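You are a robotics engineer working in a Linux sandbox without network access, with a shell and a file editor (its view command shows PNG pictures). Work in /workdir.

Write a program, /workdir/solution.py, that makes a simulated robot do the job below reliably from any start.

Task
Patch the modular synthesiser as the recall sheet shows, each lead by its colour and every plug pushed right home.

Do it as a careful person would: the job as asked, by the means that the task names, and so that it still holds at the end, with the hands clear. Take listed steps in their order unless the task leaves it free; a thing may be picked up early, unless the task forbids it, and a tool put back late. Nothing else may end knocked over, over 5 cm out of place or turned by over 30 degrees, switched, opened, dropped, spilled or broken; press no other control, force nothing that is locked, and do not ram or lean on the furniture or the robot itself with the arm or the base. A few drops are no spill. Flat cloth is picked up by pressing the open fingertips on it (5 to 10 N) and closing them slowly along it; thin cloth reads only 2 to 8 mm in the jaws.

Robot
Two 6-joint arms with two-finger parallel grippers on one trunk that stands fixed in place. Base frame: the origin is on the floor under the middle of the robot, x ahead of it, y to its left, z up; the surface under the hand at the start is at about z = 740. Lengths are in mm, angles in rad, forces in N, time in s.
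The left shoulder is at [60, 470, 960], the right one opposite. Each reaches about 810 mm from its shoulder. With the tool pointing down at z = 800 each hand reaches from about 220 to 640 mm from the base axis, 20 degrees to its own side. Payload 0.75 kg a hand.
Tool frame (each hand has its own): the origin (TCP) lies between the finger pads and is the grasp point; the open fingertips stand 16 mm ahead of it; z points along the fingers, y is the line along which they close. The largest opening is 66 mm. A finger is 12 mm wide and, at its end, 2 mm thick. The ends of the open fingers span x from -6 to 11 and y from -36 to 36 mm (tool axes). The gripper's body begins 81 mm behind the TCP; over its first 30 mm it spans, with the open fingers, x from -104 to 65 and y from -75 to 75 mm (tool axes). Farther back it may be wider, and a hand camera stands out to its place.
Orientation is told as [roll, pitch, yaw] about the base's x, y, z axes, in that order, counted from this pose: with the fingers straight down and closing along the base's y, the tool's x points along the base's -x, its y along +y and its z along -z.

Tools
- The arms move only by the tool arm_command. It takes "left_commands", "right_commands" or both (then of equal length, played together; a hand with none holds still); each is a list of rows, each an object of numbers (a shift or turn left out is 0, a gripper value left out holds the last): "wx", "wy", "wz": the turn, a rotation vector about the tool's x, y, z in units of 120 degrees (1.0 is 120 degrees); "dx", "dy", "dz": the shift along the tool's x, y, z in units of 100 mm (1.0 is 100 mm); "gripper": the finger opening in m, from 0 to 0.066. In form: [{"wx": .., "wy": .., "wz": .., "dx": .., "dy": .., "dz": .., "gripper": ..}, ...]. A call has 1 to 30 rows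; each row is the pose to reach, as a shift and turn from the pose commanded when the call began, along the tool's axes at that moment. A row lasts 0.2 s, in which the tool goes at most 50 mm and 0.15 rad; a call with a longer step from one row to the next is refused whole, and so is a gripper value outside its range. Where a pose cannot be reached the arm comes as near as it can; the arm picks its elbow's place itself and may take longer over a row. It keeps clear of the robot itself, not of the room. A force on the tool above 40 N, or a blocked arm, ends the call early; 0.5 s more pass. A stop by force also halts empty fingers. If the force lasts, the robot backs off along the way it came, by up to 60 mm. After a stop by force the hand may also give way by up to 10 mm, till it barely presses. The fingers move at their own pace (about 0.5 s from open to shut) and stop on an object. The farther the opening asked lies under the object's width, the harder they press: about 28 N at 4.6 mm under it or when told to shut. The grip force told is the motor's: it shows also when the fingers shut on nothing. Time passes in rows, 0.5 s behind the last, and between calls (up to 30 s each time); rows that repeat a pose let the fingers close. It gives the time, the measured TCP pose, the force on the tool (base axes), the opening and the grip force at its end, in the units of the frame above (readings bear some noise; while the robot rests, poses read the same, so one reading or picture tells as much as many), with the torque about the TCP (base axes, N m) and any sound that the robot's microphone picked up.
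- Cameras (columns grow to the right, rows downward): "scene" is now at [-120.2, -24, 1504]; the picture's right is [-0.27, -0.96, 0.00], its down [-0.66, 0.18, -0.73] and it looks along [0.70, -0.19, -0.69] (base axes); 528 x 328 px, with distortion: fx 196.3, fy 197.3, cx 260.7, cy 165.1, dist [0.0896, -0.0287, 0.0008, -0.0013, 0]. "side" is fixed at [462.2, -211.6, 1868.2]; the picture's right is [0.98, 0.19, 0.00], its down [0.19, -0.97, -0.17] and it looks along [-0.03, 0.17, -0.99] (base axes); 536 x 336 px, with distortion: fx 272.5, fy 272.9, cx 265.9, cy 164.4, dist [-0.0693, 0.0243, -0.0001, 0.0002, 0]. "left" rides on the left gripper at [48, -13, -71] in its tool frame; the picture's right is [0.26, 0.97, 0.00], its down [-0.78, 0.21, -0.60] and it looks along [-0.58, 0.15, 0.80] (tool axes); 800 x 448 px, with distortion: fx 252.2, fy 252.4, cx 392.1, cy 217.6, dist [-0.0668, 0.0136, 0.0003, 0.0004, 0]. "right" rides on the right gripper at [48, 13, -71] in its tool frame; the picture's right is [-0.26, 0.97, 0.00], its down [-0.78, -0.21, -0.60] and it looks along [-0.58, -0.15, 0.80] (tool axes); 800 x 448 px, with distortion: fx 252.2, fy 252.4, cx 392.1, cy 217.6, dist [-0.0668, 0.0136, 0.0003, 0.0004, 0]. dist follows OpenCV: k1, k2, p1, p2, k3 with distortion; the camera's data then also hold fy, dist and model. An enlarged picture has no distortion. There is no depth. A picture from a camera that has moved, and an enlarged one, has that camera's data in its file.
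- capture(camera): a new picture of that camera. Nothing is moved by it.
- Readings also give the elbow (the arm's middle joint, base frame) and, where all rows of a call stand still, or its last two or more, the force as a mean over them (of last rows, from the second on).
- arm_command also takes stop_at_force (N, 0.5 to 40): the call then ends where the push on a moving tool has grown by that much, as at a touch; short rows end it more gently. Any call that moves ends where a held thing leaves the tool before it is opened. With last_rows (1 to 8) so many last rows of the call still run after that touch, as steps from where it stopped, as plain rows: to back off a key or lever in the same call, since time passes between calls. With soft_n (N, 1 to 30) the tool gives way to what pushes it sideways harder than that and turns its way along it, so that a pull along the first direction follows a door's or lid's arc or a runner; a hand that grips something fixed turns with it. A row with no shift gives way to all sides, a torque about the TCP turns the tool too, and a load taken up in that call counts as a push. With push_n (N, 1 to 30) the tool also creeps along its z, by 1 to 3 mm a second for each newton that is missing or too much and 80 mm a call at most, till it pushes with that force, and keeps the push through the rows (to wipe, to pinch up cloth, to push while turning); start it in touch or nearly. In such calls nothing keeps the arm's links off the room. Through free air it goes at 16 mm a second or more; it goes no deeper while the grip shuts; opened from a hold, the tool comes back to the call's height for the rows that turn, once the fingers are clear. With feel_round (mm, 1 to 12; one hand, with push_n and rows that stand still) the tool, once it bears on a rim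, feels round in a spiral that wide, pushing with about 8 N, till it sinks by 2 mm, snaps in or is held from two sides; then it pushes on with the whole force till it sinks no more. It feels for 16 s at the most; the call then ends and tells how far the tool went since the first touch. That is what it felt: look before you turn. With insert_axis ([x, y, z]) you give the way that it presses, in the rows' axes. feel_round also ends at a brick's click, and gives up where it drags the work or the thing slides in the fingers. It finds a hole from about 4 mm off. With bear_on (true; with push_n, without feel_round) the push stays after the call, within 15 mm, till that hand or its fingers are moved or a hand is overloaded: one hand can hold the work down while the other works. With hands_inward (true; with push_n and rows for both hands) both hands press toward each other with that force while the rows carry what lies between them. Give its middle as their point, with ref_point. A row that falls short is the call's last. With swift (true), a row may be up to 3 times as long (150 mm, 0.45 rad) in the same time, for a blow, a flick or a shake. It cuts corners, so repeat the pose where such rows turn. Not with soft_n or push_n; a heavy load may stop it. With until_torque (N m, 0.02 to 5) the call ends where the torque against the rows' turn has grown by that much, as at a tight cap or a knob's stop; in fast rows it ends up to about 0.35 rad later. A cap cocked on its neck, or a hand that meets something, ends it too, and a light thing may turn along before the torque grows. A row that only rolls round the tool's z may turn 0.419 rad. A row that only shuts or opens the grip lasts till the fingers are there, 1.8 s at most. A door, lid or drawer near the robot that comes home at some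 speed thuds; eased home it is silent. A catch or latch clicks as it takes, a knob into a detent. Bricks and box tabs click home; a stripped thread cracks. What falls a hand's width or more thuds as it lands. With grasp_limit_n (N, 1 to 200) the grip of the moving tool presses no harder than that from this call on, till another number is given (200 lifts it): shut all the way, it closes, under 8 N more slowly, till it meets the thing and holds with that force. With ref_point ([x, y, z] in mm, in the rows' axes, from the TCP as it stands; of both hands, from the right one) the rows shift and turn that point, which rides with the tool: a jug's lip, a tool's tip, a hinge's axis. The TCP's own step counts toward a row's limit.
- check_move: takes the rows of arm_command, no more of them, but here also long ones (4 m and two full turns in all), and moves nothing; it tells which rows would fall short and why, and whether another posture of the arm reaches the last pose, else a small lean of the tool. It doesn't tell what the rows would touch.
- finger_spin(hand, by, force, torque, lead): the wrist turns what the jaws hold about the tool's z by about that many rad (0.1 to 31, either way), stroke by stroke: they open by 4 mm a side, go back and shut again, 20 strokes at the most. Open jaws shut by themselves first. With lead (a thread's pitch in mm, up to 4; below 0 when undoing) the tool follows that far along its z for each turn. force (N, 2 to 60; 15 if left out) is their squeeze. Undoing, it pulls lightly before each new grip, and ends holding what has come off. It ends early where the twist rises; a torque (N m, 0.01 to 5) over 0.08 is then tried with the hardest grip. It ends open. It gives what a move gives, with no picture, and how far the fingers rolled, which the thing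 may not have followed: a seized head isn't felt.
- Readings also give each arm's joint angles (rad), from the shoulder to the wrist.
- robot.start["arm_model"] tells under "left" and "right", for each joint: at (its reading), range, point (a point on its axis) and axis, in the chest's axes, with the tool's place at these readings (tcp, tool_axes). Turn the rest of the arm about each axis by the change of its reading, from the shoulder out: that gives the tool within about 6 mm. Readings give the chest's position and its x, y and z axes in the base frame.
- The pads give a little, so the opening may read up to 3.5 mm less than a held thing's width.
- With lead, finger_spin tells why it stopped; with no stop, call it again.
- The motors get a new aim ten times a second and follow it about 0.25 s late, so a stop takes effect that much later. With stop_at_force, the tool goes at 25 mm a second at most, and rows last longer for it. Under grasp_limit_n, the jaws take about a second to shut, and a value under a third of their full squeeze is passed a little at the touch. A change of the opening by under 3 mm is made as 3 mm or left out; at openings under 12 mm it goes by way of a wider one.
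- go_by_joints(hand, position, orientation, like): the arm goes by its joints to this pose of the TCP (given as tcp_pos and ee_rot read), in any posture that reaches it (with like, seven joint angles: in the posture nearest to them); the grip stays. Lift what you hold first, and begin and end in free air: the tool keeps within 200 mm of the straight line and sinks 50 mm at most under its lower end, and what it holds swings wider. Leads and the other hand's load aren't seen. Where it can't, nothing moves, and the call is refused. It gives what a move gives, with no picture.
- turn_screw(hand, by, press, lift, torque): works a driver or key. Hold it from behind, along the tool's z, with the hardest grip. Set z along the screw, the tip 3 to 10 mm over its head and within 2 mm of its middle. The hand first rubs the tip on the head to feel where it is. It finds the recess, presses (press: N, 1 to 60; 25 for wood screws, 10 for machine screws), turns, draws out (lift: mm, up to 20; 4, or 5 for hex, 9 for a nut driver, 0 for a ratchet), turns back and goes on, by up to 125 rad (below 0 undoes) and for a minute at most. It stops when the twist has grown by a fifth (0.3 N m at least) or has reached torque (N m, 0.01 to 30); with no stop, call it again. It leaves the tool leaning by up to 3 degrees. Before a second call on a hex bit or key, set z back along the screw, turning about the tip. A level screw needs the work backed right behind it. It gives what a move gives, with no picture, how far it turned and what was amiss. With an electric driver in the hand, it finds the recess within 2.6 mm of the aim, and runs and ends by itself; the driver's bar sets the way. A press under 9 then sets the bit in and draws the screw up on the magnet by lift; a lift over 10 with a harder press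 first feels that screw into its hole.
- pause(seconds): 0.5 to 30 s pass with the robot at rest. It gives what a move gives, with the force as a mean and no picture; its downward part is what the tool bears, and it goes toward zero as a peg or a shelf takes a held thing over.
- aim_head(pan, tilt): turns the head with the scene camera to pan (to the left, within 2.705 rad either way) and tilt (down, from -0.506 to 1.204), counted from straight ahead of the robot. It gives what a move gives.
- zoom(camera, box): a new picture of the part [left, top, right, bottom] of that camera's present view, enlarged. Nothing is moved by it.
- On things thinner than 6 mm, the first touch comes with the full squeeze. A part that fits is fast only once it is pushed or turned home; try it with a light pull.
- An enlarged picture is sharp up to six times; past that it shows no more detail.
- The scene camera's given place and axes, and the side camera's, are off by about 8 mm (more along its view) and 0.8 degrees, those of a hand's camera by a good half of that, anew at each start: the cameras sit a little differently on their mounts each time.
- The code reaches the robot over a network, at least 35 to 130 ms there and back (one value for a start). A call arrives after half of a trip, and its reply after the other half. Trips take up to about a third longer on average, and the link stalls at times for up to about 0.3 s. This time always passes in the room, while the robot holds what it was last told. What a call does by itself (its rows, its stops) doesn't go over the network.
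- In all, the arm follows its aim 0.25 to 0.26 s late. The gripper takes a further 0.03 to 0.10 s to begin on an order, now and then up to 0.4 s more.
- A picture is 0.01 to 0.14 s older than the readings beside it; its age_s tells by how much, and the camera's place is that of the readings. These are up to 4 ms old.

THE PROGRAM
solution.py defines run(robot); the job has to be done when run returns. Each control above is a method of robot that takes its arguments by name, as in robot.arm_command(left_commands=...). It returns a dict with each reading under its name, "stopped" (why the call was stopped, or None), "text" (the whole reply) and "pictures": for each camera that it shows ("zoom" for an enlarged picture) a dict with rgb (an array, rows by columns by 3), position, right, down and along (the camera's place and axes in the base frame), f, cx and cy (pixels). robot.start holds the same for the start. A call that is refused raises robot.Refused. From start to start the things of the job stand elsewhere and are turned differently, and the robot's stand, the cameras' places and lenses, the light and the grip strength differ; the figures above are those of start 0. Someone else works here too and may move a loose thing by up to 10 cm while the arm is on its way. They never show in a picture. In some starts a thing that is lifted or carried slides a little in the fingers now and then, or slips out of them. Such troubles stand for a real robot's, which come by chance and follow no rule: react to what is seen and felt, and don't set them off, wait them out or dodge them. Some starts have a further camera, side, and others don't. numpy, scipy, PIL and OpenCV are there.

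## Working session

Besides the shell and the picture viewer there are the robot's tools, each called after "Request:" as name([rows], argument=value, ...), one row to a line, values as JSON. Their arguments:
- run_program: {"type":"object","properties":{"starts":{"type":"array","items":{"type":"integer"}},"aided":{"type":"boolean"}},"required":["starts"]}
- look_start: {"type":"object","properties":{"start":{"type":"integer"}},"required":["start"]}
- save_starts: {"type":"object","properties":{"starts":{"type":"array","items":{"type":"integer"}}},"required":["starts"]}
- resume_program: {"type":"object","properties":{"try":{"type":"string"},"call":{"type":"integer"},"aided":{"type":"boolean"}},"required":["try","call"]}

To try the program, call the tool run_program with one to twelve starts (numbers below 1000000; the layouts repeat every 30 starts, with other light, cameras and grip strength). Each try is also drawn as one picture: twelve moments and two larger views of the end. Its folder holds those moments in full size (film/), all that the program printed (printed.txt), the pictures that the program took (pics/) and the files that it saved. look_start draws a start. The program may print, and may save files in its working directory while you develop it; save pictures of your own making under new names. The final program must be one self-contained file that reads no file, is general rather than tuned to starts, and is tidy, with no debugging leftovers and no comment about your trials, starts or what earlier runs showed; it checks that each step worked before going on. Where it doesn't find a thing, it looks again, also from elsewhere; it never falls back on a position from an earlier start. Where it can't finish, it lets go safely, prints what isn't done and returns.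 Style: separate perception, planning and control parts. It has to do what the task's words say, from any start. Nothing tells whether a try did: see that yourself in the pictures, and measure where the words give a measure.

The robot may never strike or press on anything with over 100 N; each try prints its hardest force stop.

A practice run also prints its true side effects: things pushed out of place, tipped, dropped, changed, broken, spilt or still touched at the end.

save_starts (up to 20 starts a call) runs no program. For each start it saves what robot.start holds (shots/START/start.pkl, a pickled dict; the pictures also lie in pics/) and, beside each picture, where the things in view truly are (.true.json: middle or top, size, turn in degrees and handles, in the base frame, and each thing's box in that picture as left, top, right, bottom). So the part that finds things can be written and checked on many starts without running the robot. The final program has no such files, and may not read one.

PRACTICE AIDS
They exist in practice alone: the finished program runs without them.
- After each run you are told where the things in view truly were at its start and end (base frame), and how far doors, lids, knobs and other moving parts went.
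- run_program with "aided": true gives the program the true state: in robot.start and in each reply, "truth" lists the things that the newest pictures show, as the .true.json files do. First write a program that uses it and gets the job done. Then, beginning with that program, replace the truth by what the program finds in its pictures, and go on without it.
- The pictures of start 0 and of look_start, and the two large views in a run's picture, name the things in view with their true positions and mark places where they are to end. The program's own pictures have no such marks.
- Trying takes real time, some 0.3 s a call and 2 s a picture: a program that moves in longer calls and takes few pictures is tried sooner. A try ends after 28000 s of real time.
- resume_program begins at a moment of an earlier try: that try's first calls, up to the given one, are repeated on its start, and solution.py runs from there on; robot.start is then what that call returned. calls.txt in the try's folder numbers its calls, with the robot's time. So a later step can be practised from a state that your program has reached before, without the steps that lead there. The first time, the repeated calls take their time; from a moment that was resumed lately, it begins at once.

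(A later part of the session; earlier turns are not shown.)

```bash
cd /workdir && cat src/o_hands.py
```

```text
# --------------------------------------------------------------------------------------------------
# The job: handling plugs
# --------------------------------------------------------------------------------------------------

WHOLE_PLUG = np.array([0.0, PLUG_LENGTH])
STAND_OFF, OPENING = 100.0, 36.0
PIN_GAP, BARREL_GAP = 4.9, 12.5  # what the fingers read on a plug
PICK_SLANTS = {-90: 0.0, -75: 0.4, -105: 0.4, -60: 1.4, -48: 3.0, -120: 3.0, 90: 4.0, 70: 4.5, 51: 6.0}  # and their costs
IN_HOLE = 3.5  # a pin's tip that has sunk so deep is in the jack
MOST_ENTRIES = 8  # after so many tries a plug that does not snap home is left as deep as it goes
DRAGS = ((25, 20), (25, 35), (15, 50), (35, 45), (0, 30), (10, 65), (25, 20), (25, 35), (15, 50))  # degrees back and up
SWING_PERIOD, SWING_DECAY = 1.25, 15.0  # of a hanging lead, in s
CALM = round(SWING_PERIOD / ROW_TIME)  # moves that ease over so many rows leave a hanging lead at rest


class Handler(Workplace):
    """The steps that get a plug from the desk into a jack."""

    def __init__(self, robot):
        super().__init__(robot)
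        self.tried_entries, self.failed_poses = collections.defaultdict(list), collections.defaultdict(list)
        self.loose = set()  # jacks whose plugs have not been heard to snap home

    def choose(self, options, further_cost, what):
        choice = cheapest(options, further_cost)
        if choice is None:
            raise Setback(f"no posture was found to {what}")
        return choice

    def misgiving(self, hand, tool):
        """The cost of a pose for being like those in which the hand has failed with this lead."""
        gaps = (gap_between(tool, failed) for failed in self.failed_poses[hand.side, self.lead])
        return sum(1.5 * math.exp(-(shift / 200.0) ** 2 - (angle / 0.6) ** 2) for shift, angle in gaps)

    def glide(self, hand, target, speed=120.0, gap=None):
        if not self.rig.follow({hand: hand.line_to(target)}, speed, gap):
            raise Stopped(f"the {hand.side} hand was stopped ({self.rig.reply['stopped']})")

    def glide_with_lead(self, hand, target, speed=120.0):
        """Glides with a plug; a hand that holds the lead's other one rises or sinks with it, so that no loop forms."""
        paths, other = {hand: hand.line_to(target)}, self.other(hand)
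        rise = min(target[2, 3] - hand.pose[2, 3], OVER_JACK - NEAR_JACK)
        if other.held is not None and (goal := other.model.posture(shifted(other.pose, rise * UP), 0.02)) is not None:
            paths[other] = np.linspace(other.joints, goal, len(paths[hand]) + 1)[1:]
        if not self.rig.follow(paths, speed):
            raise Stopped(f"the {hand.side} hand was stopped ({self.rig.reply['stopped']})")

    def settle(self, hand, target, within=1.2):
        """Brings the hand to a pose close by, as exactly as its joints allow."""
        for _ in range(3):
            if not self.rig.ease(hand, [target]):
                raise Stopped(f"the {hand.side} hand was stopped ({self.rig.reply['stopped']})")
            if distance(hand.pose[:3, 3], target[:3, 3]) < within:
                break

    def see(self, hand, guess, doubt):
        plug, share = find_plug(self.rig.look(hand, guess.at(WHOLE_PLUG), 10.0 + 1.2 * doubt), self.lead, guess, doubt)
        if share < GOOD_FIT:
            raise Setback(f"the {self.lead} plug is not where the {hand.side} hand looked for it")
        return plug

    def see_still(self, hand, guess, doubt):
        """A hanging plug, once it has stopped swinging."""
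        for _ in range(5):
            views = []
            for _ in range(3):
                time.sleep(SWING_PERIOD / 4)
                views.append(self.rig.look(hand, guess.at(WHOLE_PLUG), 10.0 + 1.2 * doubt))
            plugs = [plug for plug, share in (find_plug(view, self.lead, guess, doubt) for view in views) if share > GOOD_FIT]
            if len(plugs) < 2:
                break
            places = np.array([plug.at(45.0) for plug in plugs])
            axis, swing = unit(sum(plug.axis for plug in plugs)), distance(places, places.mean(axis=0)).max()
            guess, doubt = Plug(places.mean(axis=0) - 45.0 * axis, axis), 12.0 + swing
            note(f"swing {swing:.1f}")
            if swing < 3.0:
                return guess
            self.rig.pause(float(np.clip(SWING_DECAY * math.log(swing / 2.2), 3.0, 30.0)))
        raise Setback(f"the {self.lead} plug was not seen to hang still")

    def way_in(self, hand, tool, opening):
        """The least gap as the open hand comes along its fingers to a pose; minus infinity if it can't."""
        postures = [hand.model.posture(backed(tool, length), 0.1) for length in (STAND_OFF, STAND_OFF / 2, 0.0)]
        if any(joints is None for joints in postures) or np.abs(np.diff(postures, axis=0)).max() > 0.9:
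            return -np.inf
        bodies = [hand.balls(joints, opening) for joints in postures]
        return min(min(self.room.clearance(balls[2 * FINGER_END:]), apart(balls, self.room.plugs)) for balls in bodies)

    def close_in(self, hand, plug, grip, hanging=False):
        """From its stand-off the open hand comes round a plug, corrected by sight, and grips it."""
        self.glide(hand, backed(realigned(hand.pose, grip, plug), 35.0))
        free = self.see(hand, plug, 4.0)
        self.settle(hand, realigned(hand.pose, grip, free), 2.5)
        plug = self.see(hand, free, 3.0)
        receded = (plug.at(45.0) - free.at(45.0)) @ unit(hand.pose[:3, 2] * [1, 1, 0])
        if hanging and receded > 3.0:  # the back of the hand pushes the cable, so it has to lean away from that
            grip = gripped(grip_spot(grip), grip_slant(grip) + min(1.0 + receded / 2.3, 7.0))
            note(f"receded {receded:.1f}")
            self.settle(hand, realigned(hand.pose, grip, free), 2.5)
            plug = self.see(hand, free, 4.0)
        elif distance((target := realigned(hand.pose, grip, plug))[:3, 3], hand.pose[:3, 3]) > 1.5:
            self.settle(hand, target)
        self.shut_on(hand, plug, grip)

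    def shut_on(self, hand, plug, grip, with_pin=True):
        """Shuts the fingers, and checks by their gap and by sight that they hold the plug as meant."""
        held, opening = plug.moved(inverse(hand.pose)), hand.gap
        self.rig.grip(hand, 0.0)
        hand.held = Plug(held.tip * [1, 0, 1], unit(held.axis * [1, 0, 1]))
        try:
            self.check_grip(hand, 1.5, with_pin)
            if not grip_is(hand.held, grip) or abs(hand.gap - (PIN_GAP if by_pin(grip) else BARREL_GAP)) > 0.15 * hand.gap:
                raise Setback(f"the {hand.side} hand got a poor grip on the {self.lead} plug")
        except Setback:
            self.let_go(hand, opening)
            raise

    def check_grip(self, hand, doubt=0.3, with_pin=True):
        """Refines where the plug sits in the fingers, or finds it anew if it has slid."""
        if hand.gap < 2.0:
            hand.held = None
            raise Setback(f"the {hand.side} hand does not hold the {self.lead} plug")
        with_pin = with_pin and not pin_hidden(hand.held)
        view, best = self.rig.look(hand, hand.plug().at(WHOLE_PLUG), 16.0), (None, 0.0)
        LOG[-1].update(colour=self.lead, guess=(hand.plug().tip, hand.plug().axis))
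        for shift, reaches in ((doubt, (3.0 * doubt, 1.5)), (4.0, (4.0, 3.0, 1.5)), (10.0, (10.0, 6.0, 3.0, 1.5))):
            plug, share = fit_plug(view, self.lead, hand.plug(), in_fingers(hand.pose, hand.held, shift, 0.025 * shift), reaches, with_pin)
            best = (plug, share) if share > best[1] + 0.07 else best
            note(f"grip#{view.n} {hand.side} {shift} {share:.2f}") if shift == doubt or best[0] is plug else None
            if best[1] > 0.9:
                break
        if best[1] < 0.8 * GOOD_FIT:
            raise Setback(f"the {self.lead} plug does not show in the {hand.side} hand")
        hand.held = best[0].moved(inverse(hand.pose))
        LOG[-1].update(plug=(best[0].tip, best[0].axis), share=best[1])
        note(f"holds at {grip_spot(hand.held):.1f} slant {grip_slant(hand.held):.1f}", hand.held.at(grip_spot(hand.held))[1:], hand.gap)

    def pick(self, hand, spots):
        """Grips a plug that lies on the desk; spots lists the choices as cost, plug and distance from its tip."""
        options = [(cost + strain(hand.model, joints) + (tool[2, 1] / 0.12) ** 2 + leaning, tool, grip, plug)
                   for cost, plug, spot in spots for slant, leaning in PICK_SLANTS.items() for grip in [gripped(spot, slant, 9.0)]
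                   for joints, tool in carries(hand.model, grip, plug, 5) if tool[2, 2] < 0 and abs(tool[2, 1]) < 0.3]
        tool, grip, plug = self.choose(options, lambda tool, *_: squeeze(self.way_in(hand, tool, 28.0), 3.0, 20.0)
                                       + self.misgiving(hand, tool), f"pick up the {self.lead} lead")
        self.travel({hand: hand.model.posture(backed(tool, STAND_OFF))}, gap=22.0 if by_pin(grip) else 28.0)
        plug = self.see(hand, plug, 10.0)
        self.glide(hand, backed(realigned(hand.pose, grip, plug), 35.0))
        plug = self.see(hand, plug, 4.0)
        self.settle(hand, shifted(realigned(hand.pose, grip, plug), 9.0 * UP), 2.0)
        plug = self.see(hand, plug, 3.0)
        target = realigned(hand.pose, grip, plug)
        self.settle(hand, shifted(target, 0.5 * UP), 1.6)
        note("down", hand.pose[:3, 3] - target[:3, 3], hand.force)
        self.shut_on(hand, plug, grip)

    def raise_plug(self, hand, rise):
        self.glide(hand, shifted(hand.pose, rise * UP))
        self.check_grip(hand)

    def drag_path(self, hand, anchor, direction):
        """Postures that draw the held plug away from a point, in line with its cable, till all the lead has passed it."""
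        first, last = hand.plug().at(PLUG_LENGTH) + 15.0 * UP, anchor + (CABLE_LENGTH + 90.0) * direction
        path = [hand.joints]
        for end in np.linspace(first, last, 10)[1:]:
            plug = Plug(end - PLUG_LENGTH * unit(anchor - end), unit(anchor - end))
            options = [(strain(hand.model, joints) + distance(joints, path[-1]), joints)
                       for joints, _ in carries(hand.model, hand.held, plug, 10) if np.abs(joints - path[-1]).max() < 1.0]
            if (choice := cheapest(options, lambda joints: squeeze(self.clearance({hand: joints}), 3.0, 20.0))) is None:
                return None
            path += list(np.linspace(path[-1], *choice, 6)[1:])
        return path[1:]

    def drag_free(self, hand):
        """Draws a lead whose cable is pinched under the synthesiser out to the side, so that its loop rolls out."""
        anchor = self.room.foot_of_case(hand.plug())
        for back, rise in DRAGS:
            level = self.room.panel[:3, :3] @ heading(hand.model.sign * deg(back - 90.0))
            if path := self.drag_path(hand, anchor, math.cos(deg(rise)) * level + math.sin(deg(rise)) * UP):
                went_on = self.rig.follow({hand: path}, 50.0)
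                note("drag", back, rise, went_on, hand.plug().at(PLUG_LENGTH), hand.force)
                self.check_grip(hand)
                if went_on and distance(hand.plug().at(PLUG_LENGTH), anchor) > CABLE_LENGTH + 60.0:
                    return
        raise Stopped(f"the {self.lead} lead is caught under the synthesiser")

    def carry(self, hand, joints, speed=160.0):
        """Travels so gently that a dangling lead does not swing."""
        self.travel({hand: joints}, speed, easing=CALM)

    def hold_up(self, hand, places, speed=160.0):
        """Carries a held plug to the best of some places, with its cable leaving it downward if the arm allows."""
        axes = [-UP] + [unit(heading(deg(azimuth)) - UP * slope) for azimuth in range(0, 360, 30) for slope in (2.5, 1.0, 0.3, -0.2)]
        options = [(cost + strain(hand.model, joints) + 1.0 * (1 + axis[2]) + 0.15 * distance(joints, hand.joints)
                    + wrong_side(hand.model, tool, hand.held), joints, tool)
                   for place, cost in places for axis in axes
                   for joints, tool in carries(hand.model, hand.held, Plug(place - PLUG_LENGTH * axis, axis), 20)]
        joints, _ = self.choose(options, lambda joints, tool: squeeze(self.clearance({hand: joints}), 20.0, 50.0)
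                                + squeeze(min(self.cable_gaps({hand: joints})), 18.0, 40.0) + self.misgiving(hand, tool)
                                + winding(hand.model, hand.held, hand.joints, joints, [None] * 10), "hold the lead up")
        self.carry(hand, joints, speed)

    def lift(self, hand):
        """Raises a lead over the place where it lay, slowly while its other plug leaves the ground."""
        x, y, _ = hand.plug().at(PLUG_LENGTH)
        for z, speed in ((1060.0, 160.0), (1190.0, 35.0), (1300.0, 160.0)):
            self.hold_up(hand, [(np.array([min(x - 30.0, 480.0), np.clip(y, -520.0, 520.0), z]), 0.0)], speed)

    def hang(self, hand):
        """Lets the lead's other plug hang where the other hand can take it."""
        places = [(np.array([x, -hand.model.sign * y, z]), (1410.0 - z) / 60)
                  for x, y in self.rng.uniform([265.0, 30.0], [315.0, 80.0], (3, 2)) for z in (1340.0, 1380.0, 1410.0)]
        self.hold_up(hand, places)

    def take(self, hand, jack):
        """Takes the plug that hangs from the other hand, facing about as it will at the jack so as not to twist the cable."""
        def choose_tool(plug):
            holder = self.other(hand).balls()
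            options = [(strain(hand.model, joints) + 0.1 * distance(joints, hand.joints) + self.misgiving(hand, tool)
                        + 0.8 * angle_between(tool[:3, 2], facing) ** 2, tool)
                       for joints, tool in carries(hand.model, PUSH_GRIP, plug, 10)]
            return self.choose(options, lambda tool: squeeze(self.way_in(hand, tool, OPENING), 5.0, 40.0) + squeeze(
                apart(hand.balls(hand.model.posture(tool)), holder), 5.0, 40.0), f"take the {self.lead} plug")[0]

        expected, facing = hanging_plug(self.other(hand).plug()), self.choose_entry(hand, jack, PUSH_GRIP)[:3, 2]
        self.travel({hand: hand.model.posture(backed(choose_tool(expected), STAND_OFF))}, gap=OPENING)
        plug = self.see_still(hand, expected, 45.0)
        note("hangs", plug.at(45.0), plug.axis, plug.at(45.0) - expected.at(45.0))
        tool = backed(choose_tool(plug), STAND_OFF - 20.0)
        if gap_between(tool, hand.pose)[1] > 0.3 or distance(tool[:3, 3], hand.pose[:3, 3]) > 45.0:
            self.travel({hand: hand.model.posture(tool)})
            plug = self.see(hand, plug, 8.0)
        self.close_in(hand, plug, PUSH_GRIP, hanging=True)

    def hand_over(self, giver, grips):
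        """Passes a plug to the other hand; the lead's other plug hangs free, or is seated."""
        taker, seated, options = self.other(giver), self.seated_end(), []
        onward = self.onward_posture(taker, grips[0], self.room.jacks_of(self.lead))
        self.rest(taker)
< truncated lines 239-263 >
...[arm_balls(taker.model, taker.model.posture(backed(tool, length)), OPENING) for length in (0, 50, STAND_OFF)]
            cable = (cable_balls(giver.plug(give), seated) if seated else dangling_balls(giver.plug(give)))[2:]
            take, others = taker.model.posture(tool), [seated] * 14
            return (winding(giver.model, giver.held, giver.joints, give, others)
                    + winding(taker.model, grip, take, take if onward is None else onward, others)
                    + squeeze(min(way, self.room.clearance(body), self.room.clearance(giver.balls(away))), 10.0, 60.0)
                    + squeeze(min(apart(bare, balls) for balls in bodies), 3.0, 10.0)
                    + squeeze(min(apart(bare[FINGERS:], balls[FINGERS:]) for balls in bodies), 15.0, 50.0)
                    + squeeze(min(apart(cable, balls) for balls in (bare, *bodies)), -100.0, 15.0) * 20)

        give, tool, grip = self.choose(options, crush, f"pass the {self.lead} plug on")
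        note("handover", giver.plug(give).at(45.0), giver.plug(give).axis)
        self.carry(giver, give)
        self.check_grip(giver)
        self.travel({taker: taker.model.posture(backed(tool, STAND_OFF))}, gap=OPENING)
        self.close_in(taker, self.see(taker, giver.plug(), 5.0), grip)
        self.let_go(giver)
        self.check_grip(taker)
        self.rest(giver)

    def let_go(self, hand, opening=OPENING, length=60.0):
        """Opens the fingers, and draws them back as far as there is room."""
        self.rig.grip(hand, opening, rows=1)
        hand.held = None
        least = min(self.clearance({hand: hand.joints}) - 3.0, 3.0)
        for goal in (backed(hand.pose, share * length) for share in (1.0, 0.7, 0.4)):
            if (path := hand.model.line(hand.joints, goal)) and self.clearance({hand: path[-1]}) > least:
                if not self.rig.follow({hand: path}, 120.0):
                    self.glide(hand, goal)
                break

    def lay_down(self, hand):
        """Lowers a lead that dangles from the hand onto the desk beside the synthesiser."""
        y = np.clip(self.room.panel[1, 3] - hand.model.sign * 330.0, -520.0, 420.0)
        for x, z in ((480.0, 1200.0), (430.0, 1000.0), (360.0, 860.0), (340.0, 790.0)):
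            postures = [hand.model.posture(pose(tool_axes(0.0, tilt, 0.0), [x, y, z])) for tilt in (0.0, 0.4, 0.8, 1.2)]
            options = [(number, joints) for number, joints in enumerate(postures) if joints is not None]
            self.carry(hand, *self.choose(options, lambda joints: squeeze(self.clearance({hand: joints}), 5.0, 10.0),
                                          "lay the lead down"))

    def onward_posture(self, hand, held, taken):
        """Where a hand would next bring a plug over the panel, once these jacks of the lead are taken; None if it would not."""
        jacks = set(self.patch[self.lead]).difference(taken)
        if len(jacks) == 1 and fit_to_push(held) and any(entries(hand.model, self.room, *jacks, held)):
            return hand.model.posture(raised(self.choose_entry(hand, *jacks, held), OVER_JACK))
        return None

    def wait_posture(self, hand, inserter, jack, home):
        """Where a hand keeps its plug, with the cable nearly straight, as the other brings the lead's other plug over a jack."""
        above, seated = inserter.model.posture(raised(home, OVER_JACK)), self.room.plug_in(jack)
        coming = [inserter.plug(joints) for joints in np.linspace(inserter.joints, above, 10)]
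        bodies = [inserter.balls(inserter.model.posture(tool)) for tool in (raised(home, OVER_JACK), withdrawn(home), home)]
        options, onward, sink = [], self.onward_posture(hand, hand.held, [jack]), (NEAR_JACK - OVER_JACK) * UP
        for _ in range(600):
            way = unit(self.rng.uniform([-0.5, -1.0, 0.15], [0.7, 1.0, 1.0]))
            axis = unit(self.rng.random() * hand.plug().axis - self.rng.random() * way + 0.3 * self.rng.normal(size=3))
            end = seated.at(PLUG_LENGTH) + self.rng.uniform(240.0, 320.0) * way
            plug = Plug(end - PLUG_LENGTH * axis, axis)
            cost = (squeeze(slack(plug, seated), 10.0, 40.0) + (looseness(Plug(plug.tip - sink, axis), coming[-1]) / 25.0) ** 2
                    + (min((end - seated.tip) @ unit(home[:3, 2] * [1, 1, 0]) - 40.0, 0.0) / 60.0) ** 2
                    + 0.5 * (1.0 + axis @ unit(end - seated.at(PLUG_LENGTH + 100.0))))
            if cost < 3.0:
                options += [(cost + max(strain(hand.model, low), strain(hand.model, high)) + 0.3 * distance(high, hand.joints), high, low)
                            for low, tool in carries(hand.model, hand.held, plug, 20)
                            if (high := hand.model.posture(shifted(tool, -sink))) is not None]

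        def crush(high, low):
            stages = list(zip((high, low, low), (coming[-1], seated, seated), bodies))
            gap = min(min(self.room.clearance(hand.balls(joints)), apart(hand.balls(joints), body)) for joints, _, body in stages)
            cable = min(apart(cable_balls(hand.plug(joints), plug)[2:-4], np.vstack([hand.balls(joints), body]))
                        for joints, plug, body in stages)
            going = [hand.plug(joints) for joints in np.linspace(hand.joints, high, 10)]
            return (squeeze(gap, 20.0, 70.0) + 20 * squeeze(cable, -100.0, 15.0)
                    + winding(inserter.model, inserter.held, inserter.joints, above, going)
                    + winding(hand.model, hand.held, hand.joints, high, coming)
                    + winding(hand.model, hand.held, low, low if onward is None else onward, [seated] * 14))

        return self.choose(options, crush, "hold the lead's other end")[0]

    def choose_entry(self, hand, jack, held):
        """The tool pose in which the hand holds a plug seated in this jack."""
        def wound(tool):
            goal = hand.model.posture(raised(tool, OVER_JACK))
            return sum(winding(hand.model, held, hand.joints if held is hand.held else goal, goal, [self.room.plug_in(end)] * 14)
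                       for end in self.room.jacks_of(self.lead) if end != jack)

        others = self.room.seated_balls(set(self.room.seated) - {jack})
        options = [(cost + crowding(apart(balls, others)) + brushing(apart(balls, self.room.cables))
                    + sum(angle_between(tool[:3, 2], tried) < 0.3 for tried in self.tried_entries[hand.side, jack]), tool)
                   for tool, cost, balls in entries(hand.model, self.room, jack, held)]
        return self.choose(options, wound, f"reach {JACK_NAMES[jack]}")[0]

    def see_jack(self, hand, jack):
        """The mouth of a jack, from its ring or, if a cable hides that, from the markings round it."""
        for _ in range(2):
            mouth, share = fit_jack(self.rig.look(hand, self.room.jack(jack)[None], 30.0), self.room.panel, jack)
            note(f"jack {share:.2f}", mouth - self.room.jack(jack))
            if share > 0.4 and distance(mouth, self.room.jack(jack)) < 8.0:
                return mouth
            if (panel := self.check_panel(hand, 6.0)) is not None:
                return apply(panel, JACKS[jack])
            self.glide(hand, shifted(hand.pose, 12.0 * UP))
        raise Setback(f"{JACK_NAMES[jack]} does not show where it should")

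    def insert(self, hand, jack):
        """Pushes the held plug home in a jack; the lead's other plug is seated, or in the other hand."""
        home = self.choose_entry(hand, jack, hand.held)
        note("azimuth", round(np.degrees(np.arctan2(home[1, 2], home[0, 2]))), hand.model.posture(home))
        other, goals = self.other(hand), {hand: hand.model.posture(raised(home, OVER_JACK))}
        if other.held is None:
            self.rest(other)
        else:
            goals[other] = self.wait_posture(other, hand, jack, home)
        self.travel(goals, 160.0)
        for holder in goals:
            self.check_grip(holder)
        self.check_panel(hand)
        if not fit_to_push(hand.held):
            raise Setback(f"the {self.lead} plug has slid in the fingers")
        self.tried_entries[hand.side, jack].append(home[:3, 2])
        try:
            self.glide_with_lead(hand, realigned(home, hand.held, Plug(self.room.jack(jack) + NEAR_JACK * UP, UP)))
            mouth = self.see_jack(hand, jack)
            self.check_grip(hand, with_pin=False)
            if self.tries(jack) > 1:
                self.sidestep(hand, mouth, self.tries(jack))
            self.find_hole(hand, mouth)
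            snapped = self.press(hand, mouth)
            if not snapped and (self.tries(jack) < MOST_ENTRIES or hand.plug().tip[2] > mouth[2] - PIN_LENGTH / 2):
                raise Setback(f"the {self.lead} plug did not go home in {JACK_NAMES[jack]}")
        except Setback:
            if hand.held is not None:
                self.draw_out(hand, jack)
            raise
        self.note_seated(jack, snapped)
        self.withdraw(hand)

    def tries(self, jack):
        return sum(len(self.tried_entries[side, jack]) for side in SIDES)

    def sidestep(self, hand, mouth, number):
        """Brings the pin down beside its jack: a cable that leans on the pin gets caught under the barrel, so change sides."""
        for angle in 2.4 * (number + np.arange(5)):
            stops = [realigned(hand.pose, hand.held, Plug(mouth + aside * heading(angle) + height * UP, UP))
                     for aside, height in ((0.0, 45.0), (14.0, 45.0), (14.0, 4.0), (0.0, 4.0))]
            if apart(hand.balls(hand.line_to(stops[2])[-1]), self.room.plugs) > 2.0:
                note("sidestep", heading(angle))
                self.rig.ease(hand, stops)
                return

    def note_seated(self, jack, snapped):
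        self.room.set_seated(jack, self.lead)
        self.loose = self.loose - {jack} if snapped else self.loose | {jack}

    def withdraw(self, hand):
        """Eases off a plug in a jack, lets go of it, and leaves the panel straight upward."""
        if hand.held is not None:
            self.rig.bear(hand, -UP, 1, 12)
        goal = withdrawn(hand.pose)
        self.let_go(hand, 24.0, 45.0)
        self.glide(hand, goal)

    def grasp_seated(self, hand, jack):
        """Takes hold of the plug that stands in a jack."""
        home = self.choose_entry(hand, jack, PUSH_GRIP)
        self.rest(self.other(hand))
        self.travel({hand: hand.model.posture(withdrawn(home))}, gap=24.0)
        self.check_panel(hand)
        try:
            self.glide(hand, backed(home, 45.0))
            plug = self.see_standing(hand, self.lead, self.room.jack(jack))
            if plug is None:
                self.check_panel(hand, 3.0)
                if self.looks_empty(hand, jack):
                    self.room.set_seated(jack, None)
                raise Setback(f"the {self.lead} plug does not show in {JACK_NAMES[jack]}")
            self.settle(hand, realigned(home, PUSH_GRIP, Plug(plug.at(BARREL_SPOT) - BARREL_SPOT * UP, UP)))
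            self.shut_on(hand, plug, PUSH_GRIP, False)
        except Setback:
            self.tried_entries[hand.side, jack].append(home[:3, 2])
            self.withdraw(hand)
            raise

    def looks_empty(self, hand, jack):
        mouth, share = fit_jack(self.rig.look(hand, self.room.jack(jack)[None], 30.0), self.room.panel, jack)
        note(f"empty? {share:.2f}", mouth - self.room.jack(jack))
        return share > 0.5 and distance(mouth, self.room.jack(jack)) < 6.0

    def see_standing(self, hand, colour, mouth):
        return standing_plug(self.rig.look(hand, mouth + np.outer([0.0, 70.0], UP), 12.0), colour, mouth)

    def unplug(self, hand, jack):
        """Pulls a plug; unless the lead's other one is seated, raises it till that hangs free."""
        self.grasp_seated(hand, jack)
        self.draw_out(hand, jack)
        self.check_grip(hand)
        if not self.seated_end():
            self.lift(hand)

    def reseat(self, hand, jack):
        """Pushes home a plug that stands proud in its jack."""
        self.grasp_seated(hand, jack)
        try:
            self.press(hand, self.room.jack(jack))
        finally:
            self.withdraw(hand)

    def find_hole(self, hand, mouth):
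        """Probes lightly till the pin slips into the jack."""
        view_line, misses = unit((mouth - apply(hand.pose, hand.model.mount[:3, 3]))[:2]), []
        for _ in range(8):
            hover = realigned(hand.pose, hand.held, Plug(mouth + next_probe(misses, view_line) + 2.5 * UP, UP))
            self.settle(hand, hover, 1.3)
            offset, tips = hand.offset(), []
            while len(tips) < 3 or tips[-1][2] < tips[-2][2] - 0.3:
                self.rig.ease(hand, [shifted(hover, (hand.pose[2, 3] - hover[2, 3] - 4.5) * UP)], 40.0, offset)
                tips.append(hand.plug().tip - mouth)
                note("probe", tips[-1], hand.force)
                if tips[-1][2] < -IN_HOLE:
                    return
            if tips[-1][2] < -IN_HOLE / 3:
                self.rig.bear(hand, -UP, 8, 6)
                note("deep probe", hand.plug().tip - mouth, hand.force)
                if (hand.plug().tip - mouth)[2] < -IN_HOLE:
                    return
            misses.append(tips[-1][:2])
            self.rig.ease(hand, [shifted(hand.pose, 5.0 * UP)], 40.0, offset)
        raise Setback(f"the {self.lead} plug does not find the hole")

    def press(self, hand, mouth):
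        """Pushes the held plug down, harder and harder while it moves; tells whether it was heard to snap home."""
        snaps, proud = self.rig.snaps, np.inf
        for force in (8, 14, 19, 24, 29, 30, 30, 30):
            went_on = self.rig.bear(hand, -UP, force)
            before, proud = proud, hand.plug().at(PIN_LENGTH)[2] - mouth[2]
            note(f"push {force} {proud:.1f}", hand.force, self.rig.snaps > snaps)
            stuck = (force > 10 and proud > (23.0 if force < 15 else 20.0)) or (force == 30 and before - proud < 0.7)
            if self.rig.snaps > snaps or not went_on or stuck or proud < -8.0:
                break
        return self.rig.snaps > snaps

    def draw_out(self, hand, jack):
        """Twists and pulls the held plug up out of its jack and raises it, or else leaves it there."""
        pulls = 0
        while hand.plug().tip[2] < PANEL_Z - 10.0 and pulls < 7:
            if not pulls:
                self.rig.bear(hand, -UP, 1, 12)
            pulls += 1
            self.rig.bear(hand, UP, min(2 + 6 * pulls, 30), 9, twist=0.08)
            note(f"pull {pulls}", hand.plug().tip[2] - PANEL_Z, hand.force)
        if pulls and (hand.plug().tip[2] < PANEL_Z - 10.0 or hand.gap < BARREL_GAP - 3.0):
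            self.note_seated(jack, False)
            self.withdraw(hand)
            raise Setback(f"the {self.lead} plug was not drawn out of {JACK_NAMES[jack]}")
        self.room.set_seated(jack, None)
        self.glide_with_lead(hand, shifted(hand.pose, (PANEL_Z + OVER_JACK - hand.plug().tip[2]) * UP), 60.0)
```

```bash
cd /workdir && sed -n 232,268p src/o_hands.py; cat src/p_job.py
```

```text
        self.close_in(hand, plug, PUSH_GRIP, hanging=True)

    def hand_over(self, giver, grips):
        """Passes a plug to the other hand; the lead's other plug hangs free, or is seated."""
        taker, seated, options = self.other(giver), self.seated_end(), []
        onward = self.onward_posture(taker, grips[0], self.room.jacks_of(self.lead))
        self.rest(taker)
        for _ in range(260):
            axis = unit(self.rng.normal(size=3) + [-0.8, 0.0, 0.0])
            if seated is None:
                place = self.rng.uniform([300.0, -110.0, 1270.0], [460.0, 110.0, 1420.0])
                cost = (1420.0 - place[2]) / 100 + 2.0 * max(axis[2] + 0.2, 0.0)
            else:
                place = seated.tip + self.rng.uniform([-150.0, -200.0, 210.0], [90.0, 200.0, 330.0])
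                cost = squeeze(slack(Plug(place - 45.0 * axis, axis), seated), 15.0, 60.0)
            plug, grip = Plug(place - 45.0 * axis, axis), grips[self.rng.integers(len(grips))]
            if cost < np.inf:
                gives = [(strain(giver.model, joints) + 0.15 * distance(joints, giver.joints), joints, tool)
                         for joints, tool in carries(giver.model, giver.held, plug, 20)]
                takes = [(strain(taker.model, joints) + (0.0 if seated else wrong_side(taker.model, tool, grip)), joints, tool)
                         for joints, tool in carries(taker.model, grip, plug, 20)]
                options += [(cost + give[0] + take[0] + max(give[2][:3, 2] @ take[2][:3, 2], 0.0), give[1], take[2], grip)
                            for give in gives for take in takes if abs(give[2][:3, 1] @ take[2][:3, 1]) < 0.9
                            or give[2][:3, 2] @ take[2][:3, 2] < 0]

        def crush(give, tool, grip):
            way, body = self.way_in(taker, tool, OPENING), giver.balls(give)
            away = giver.model.posture(backed(giver.model.true_pose(give), 60.0), 0.1)
            if way < 10.0 or away is None or np.abs(away - give).max() > 0.6:
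                return np.inf
            bare = arm_balls(giver.model, give, giver.gap)
            bodies = [arm_balls(taker.model, taker.model.posture(backed(tool, length)), OPENING) for length in (0, 50, STAND_OFF)]
            cable = (cable_balls(giver.plug(give), seated) if seated else dangling_balls(giver.plug(give)))[2:]
            take, others = taker.model.posture(tool), [seated] * 14
            return (winding(giver.model, giver.held, giver.joints, give, others)
                    + winding(taker.model, grip, take, take if onward is None else onward, others)
                    + squeeze(min(way, self.room.clearance(body), self.room.clearance(giver.balls(away))), 10.0, 60.0)
# --------------------------------------------------------------------------------------------------
# The job: lead by lead
# --------------------------------------------------------------------------------------------------

PIN_GRIPS = [gripped(PIN_SPOT, slant, 7.0) for slant in (-70, -90, -110)]
MOST_STEPS = 30  # with one lead; it takes about five if all goes well
DOUBTFUL, PROUD = 4.5, 5.3  # heights above its jack at which a plug's barrel is looked at again, and pushed again
MOST_ROUNDS = 5  # of patching and inspecting


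class Patcher(Handler):
    """The whole job: read the sheet, patch lead by lead, and inspect the result."""

    def __init__(self, robot):
        super().__init__(robot)
        self.planner = self.picker = None
        self.stock, self.steps = {}, collections.Counter()
        self.lifted, self.snagged = set(), set()  # leads that have been picked up, and those that were held back then
        self.proud = set()  # jacks whose plugs were seen to stand too high

    def replan(self):
        self.planner = Planner([hand.model for hand in self.hands], self.room, self.patch, self.tried_entries)

    def prepare(self):
        self.calibrate_arms()
        self.calibrate_head()
        self.patch = self.read_patch()
        self.replan()

    def open_leads(self):
        return [colour for colour in self.patch if self.steps[colour] < MOST_STEPS
                and (len(self.room.jacks_of(colour)) < 2 or self.to_redo(colour))]

    def to_redo(self, colour):
        """The jacks in which a lead's plug sits without having snapped home."""
        return [jack for jack in self.room.jacks_of(colour) if jack in self.loose and self.tries(jack) < MOST_ENTRIES]

    def take_stock(self, side, thorough):
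        self.rest(self.other(self.rig.hands[side]))
        self.stock[side] = self.survey(side, self.open_leads(), thorough)
        note("lying", side, {colour: [plug.at(45.0).round().astype(int).tolist() for plug in plugs] for colour, plugs in self.stock[side].plugs.items()},
             {colour: round(float(self.stock[side].hindrance(colour)), 1) for colour in self.stock[side].plugs})

    def pinched(self, stock, colour):
        """Whether a lead is likely to be caught under the synthesiser; less speaks for that once it has resisted."""
        return any(self.room.runs_under_case(plug, 30.0 if colour in self.snagged else -6.0) for plug in stock.plugs[colour])

    def choose_lead(self):
        """Settles which lead comes next, and which hand picks it up; tells whether there is one."""
        if begun := [colour for colour in self.open_leads() if self.room.jacks_of(colour)]:
            self.lead = begun[0]
            return True
        pickers = {}
        for thorough in (False, True):
            if len(pickers) < len(self.open_leads()):
                for side in SIDES:
                    if thorough or side not in self.stock:
                        self.take_stock(side, thorough)
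                pickers = {colour: SIDES[number] for number in self.rng.permutation(2)
                           for colour in self.stock[SIDES[number]].plugs if colour in self.open_leads()}
        if pickers:
            delays = {colour: 0.3 * self.steps[colour] - 4.0 * (colour in self.lifted) + self.stock[side].hindrance(colour)
                      - 0.7 * self.pinched(self.stock[side], colour) for colour, side in pickers.items()}
            self.lead = self.planner.next_lead(self.room.seated, pickers, delays)
            self.picker = self.rig.hands[pickers[self.lead]]
        return bool(pickers)

    def plan(self, settled):
        """The cost and the steps (hand, jack) that finish the lead, with these hands among its pushers."""
        cost, steps = self.planner.lead_plan(self.lead, set(self.room.seated), self.picker.side, [hand.side for hand in settled])
        return cost, [(self.rig.hands[side], jack) for side, jack in steps]

    def hand_for(self, jack):
        """The hand that gets best at the plug in a jack."""
        return min(self.hands, key=lambda hand: self.planner.entry_cost(hand.side, jack, set(self.room.seated) - {jack}))

    def pick_lead(self):
        """Picks the lead up by a pin if the other hand is to push that plug, else by a barrel."""
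        stock = self.stock.pop(self.picker.side)
        plugs = stock.plugs[self.lead]
        costs = {PIN_SPOT: self.plan([self.other(self.picker)])[0], BARREL_SPOT: self.plan([self.picker])[0] + 0.3}
        spots = [(cost - min(costs.values()), plug, spot) for plug in plugs for spot, cost in costs.items()]
        if pinched := self.pinched(stock, self.lead):
            spots = [(abs(apply(inverse(self.room.panel), plug.at(PLUG_LENGTH))[1]) / 10, plug, BARREL_SPOT) for plug in plugs]
        self.rest(self.other(self.picker))
        variety = min(self.steps[self.lead] - 1.0, 6.0)
        self.pick(self.picker, [(cost + 3.0 * stock.clutter(self.lead, plug, spot) + variety * self.rng.random(), plug, spot)
                                for cost, plug, spot in spots])
        self.lifted.add(self.lead)
        over_desk = self.picker.line_to(shifted(self.picker.pose, 20.0 * UP))[-1]
        try:
            self.raise_plug(self.picker, 20.0 if pinched else 110.0)
            if pinched:
                self.drag_free(self.picker)
            self.lift(self.picker)
        except Stopped:
            self.snagged.add(self.lead)
            self.check_grip(self.picker)
            self.travel({self.picker: over_desk}, 120.0)
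            self.let_go(self.picker)
            raise
        self.check_panel()

    def advance(self):
        """The next step with the lead, from how it is held and seated now."""
        holders, seated = self.holders(), self.room.jacks_of(self.lead)
        steps = self.plan([self.other(hand) if by_pin(hand.held) else hand for hand in holders])[1]
        pushers = {hand for hand, _ in steps}
        ready = [(hand, jack) for hand, jack in steps if hand in holders and fit_to_push(hand.held)
                 and any(entries(hand.model, self.room, jack, hand.held))]
        note("plan", self.lead, [(hand.side, jack) for hand, jack in steps])
        if not holders and not seated:
            self.pick_lead()
        elif not holders:
            jack = (self.to_redo(self.lead) + seated)[0]
            self.unplug(self.hand_for(jack), jack)
        elif ready and (seated or len(holders) == 2):
            self.insert(*ready[0])
        elif len(holders) == 2:
            self.let_go(min(holders, key=lambda hand: by_pin(hand.held)))
        else:
            holder, taker = holders[0], self.other(holders[0])
            if not seated and taker in pushers and (fit_to_push if holder in pushers else by_pin)(holder.held):
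                self.rest(taker)
                self.hang(holder)
                self.check_grip(holder)
                self.take(taker, next(jack for hand, jack in steps if hand is taker))
            else:
                self.hand_over(holder, [PUSH_GRIP] if by_pin(holder.held) else PIN_GRIPS)

    def release(self, hand):
        """Frees a hand; a lead that nothing else holds is laid down first."""
        if hand.gap > 2.0 and self.holders() == [hand] and not self.seated_end():
            with attempt():
                self.rest(self.other(hand))
                self.lay_down(hand)
        with attempt():
            self.let_go(hand)

    def clear_away(self, hand):
        """Takes an empty hand back to its rest, by way of a straight move back or up if need be."""
        for move in (lambda: None, lambda: self.let_go(hand, max(hand.gap, 24.0)),
                     lambda: self.glide(hand, shifted(hand.pose, 60.0 * UP))):
            with attempt():
                move()
                self.rest(hand)
                return

    def recover(self):
        """After a setback: sees what the hands still hold, and takes the empty ones out of the way."""
        for hand in self.holders():
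            try:
                self.check_grip(hand)
            except Setback as setback:
                print("setback:", setback)
                self.release(hand)
        for hand in self.hands:
            if hand.held is None and distance(hand.joints, self.rest_posture(hand)) > 0.1:
                with attempt():
                    self.let_go(hand, max(hand.gap, 24.0))
                self.clear_away(hand)
        with attempt():
            self.check_panel()
        self.replan()

    def free_hands(self):
        for hand in self.holders():
            self.release(hand)
        with attempt():
            self.rest(*self.hands)
        for hand in self.hands:
            self.clear_away(hand)

    def patch_lead(self):
        """Works on the chosen lead till it is patched, or back on the desk."""
        setbacks = 0
        while self.lead in self.open_leads():
            self.steps[self.lead] += 1
            try:
                self.advance()
            except Setback as setback:
                print("setback:", setback)
                snapshot(self, "setback")
                setbacks += 1
                for hand in self.hands:
                    self.failed_poses[hand.side, self.lead].append(hand.pose)
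                self.recover()
                if not self.seated_end() and (setbacks > 5 or not self.holders()):
                    self.stock.clear()
                    break
        self.free_hands()
        snapshot(self, self.lead)

    def inspect(self):
        """Looks at the plugs from several sides; notes which stand proud, and which jacks are empty after all."""
        heights, empty = {jack: [] for jack in self.room.seated}, collections.Counter()
        for azimuth, hand in itertools.product((20.0, 60.0, -10.0), self.hands):
            doubtful = [jack for jack in heights if np.median(heights[jack] or np.inf) > DOUBTFUL]
            if not doubtful:
                break
            with attempt():
                self.rest(self.other(hand))
                self.go_look(hand, np.array([self.room.jack(jack) + 20.0 * UP for jack in doubtful]),
                             hand.model.sign * (azimuth + np.array([-8, 0, 8])), (25, 35, 45), range(-45, 46, 15), (230, 280, 330))
                self.check_panel(hand, 4.0)
                for jack in doubtful:
                    mouth = self.room.jack(jack)
                    if in_sight(hand.model, hand.pose, mouth + 20.0 * UP):
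                        if plug := self.see_standing(hand, self.room.seated[jack], mouth):
                            heights[jack].append(plug.at(PIN_LENGTH)[2] - mouth[2])
                        else:
                            empty[jack] += self.looks_empty(hand, jack)
        note("inspected", {jack: np.round(found, 1).tolist() for jack, found in heights.items()}, dict(empty))
        self.proud = {jack for jack in heights if np.median(heights[jack] or 0.0) > PROUD}
        for jack in heights:
            if empty[jack] and not heights[jack]:
                self.room.set_seated(jack, None)

    def undone(self):
        """What is still to do, in words."""
        if not self.patch:
            return ["the patch is not known, so no lead is plugged in"]
        return [f"the {colour} plug is not home in {JACK_NAMES[jack]}" for colour, jacks in self.patch.items()
                for jack in jacks if jack not in self.room.seated or jack in self.proud | self.loose]

    def work(self):
        for _ in range(MOST_ROUNDS):
            with attempt():
                if not self.patch:
                    self.prepare()
                while self.choose_lead():
                    self.patch_lead()
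                for jack in self.proud & set(self.room.seated):
                    self.lead = self.room.seated[jack]
                    with attempt():
                        self.reseat(self.hand_for(jack), jack)
                self.inspect()
                if not self.undone():
                    return
            self.stock.clear()
            self.free_hands()


def run(robot):
    patcher = Patcher(robot)
    try:
        patcher.work()
    finally:
        patcher.free_hands()
        print("\n".join(f"not done: {item}" for item in patcher.undone()) or "The synthesiser is patched.")
```

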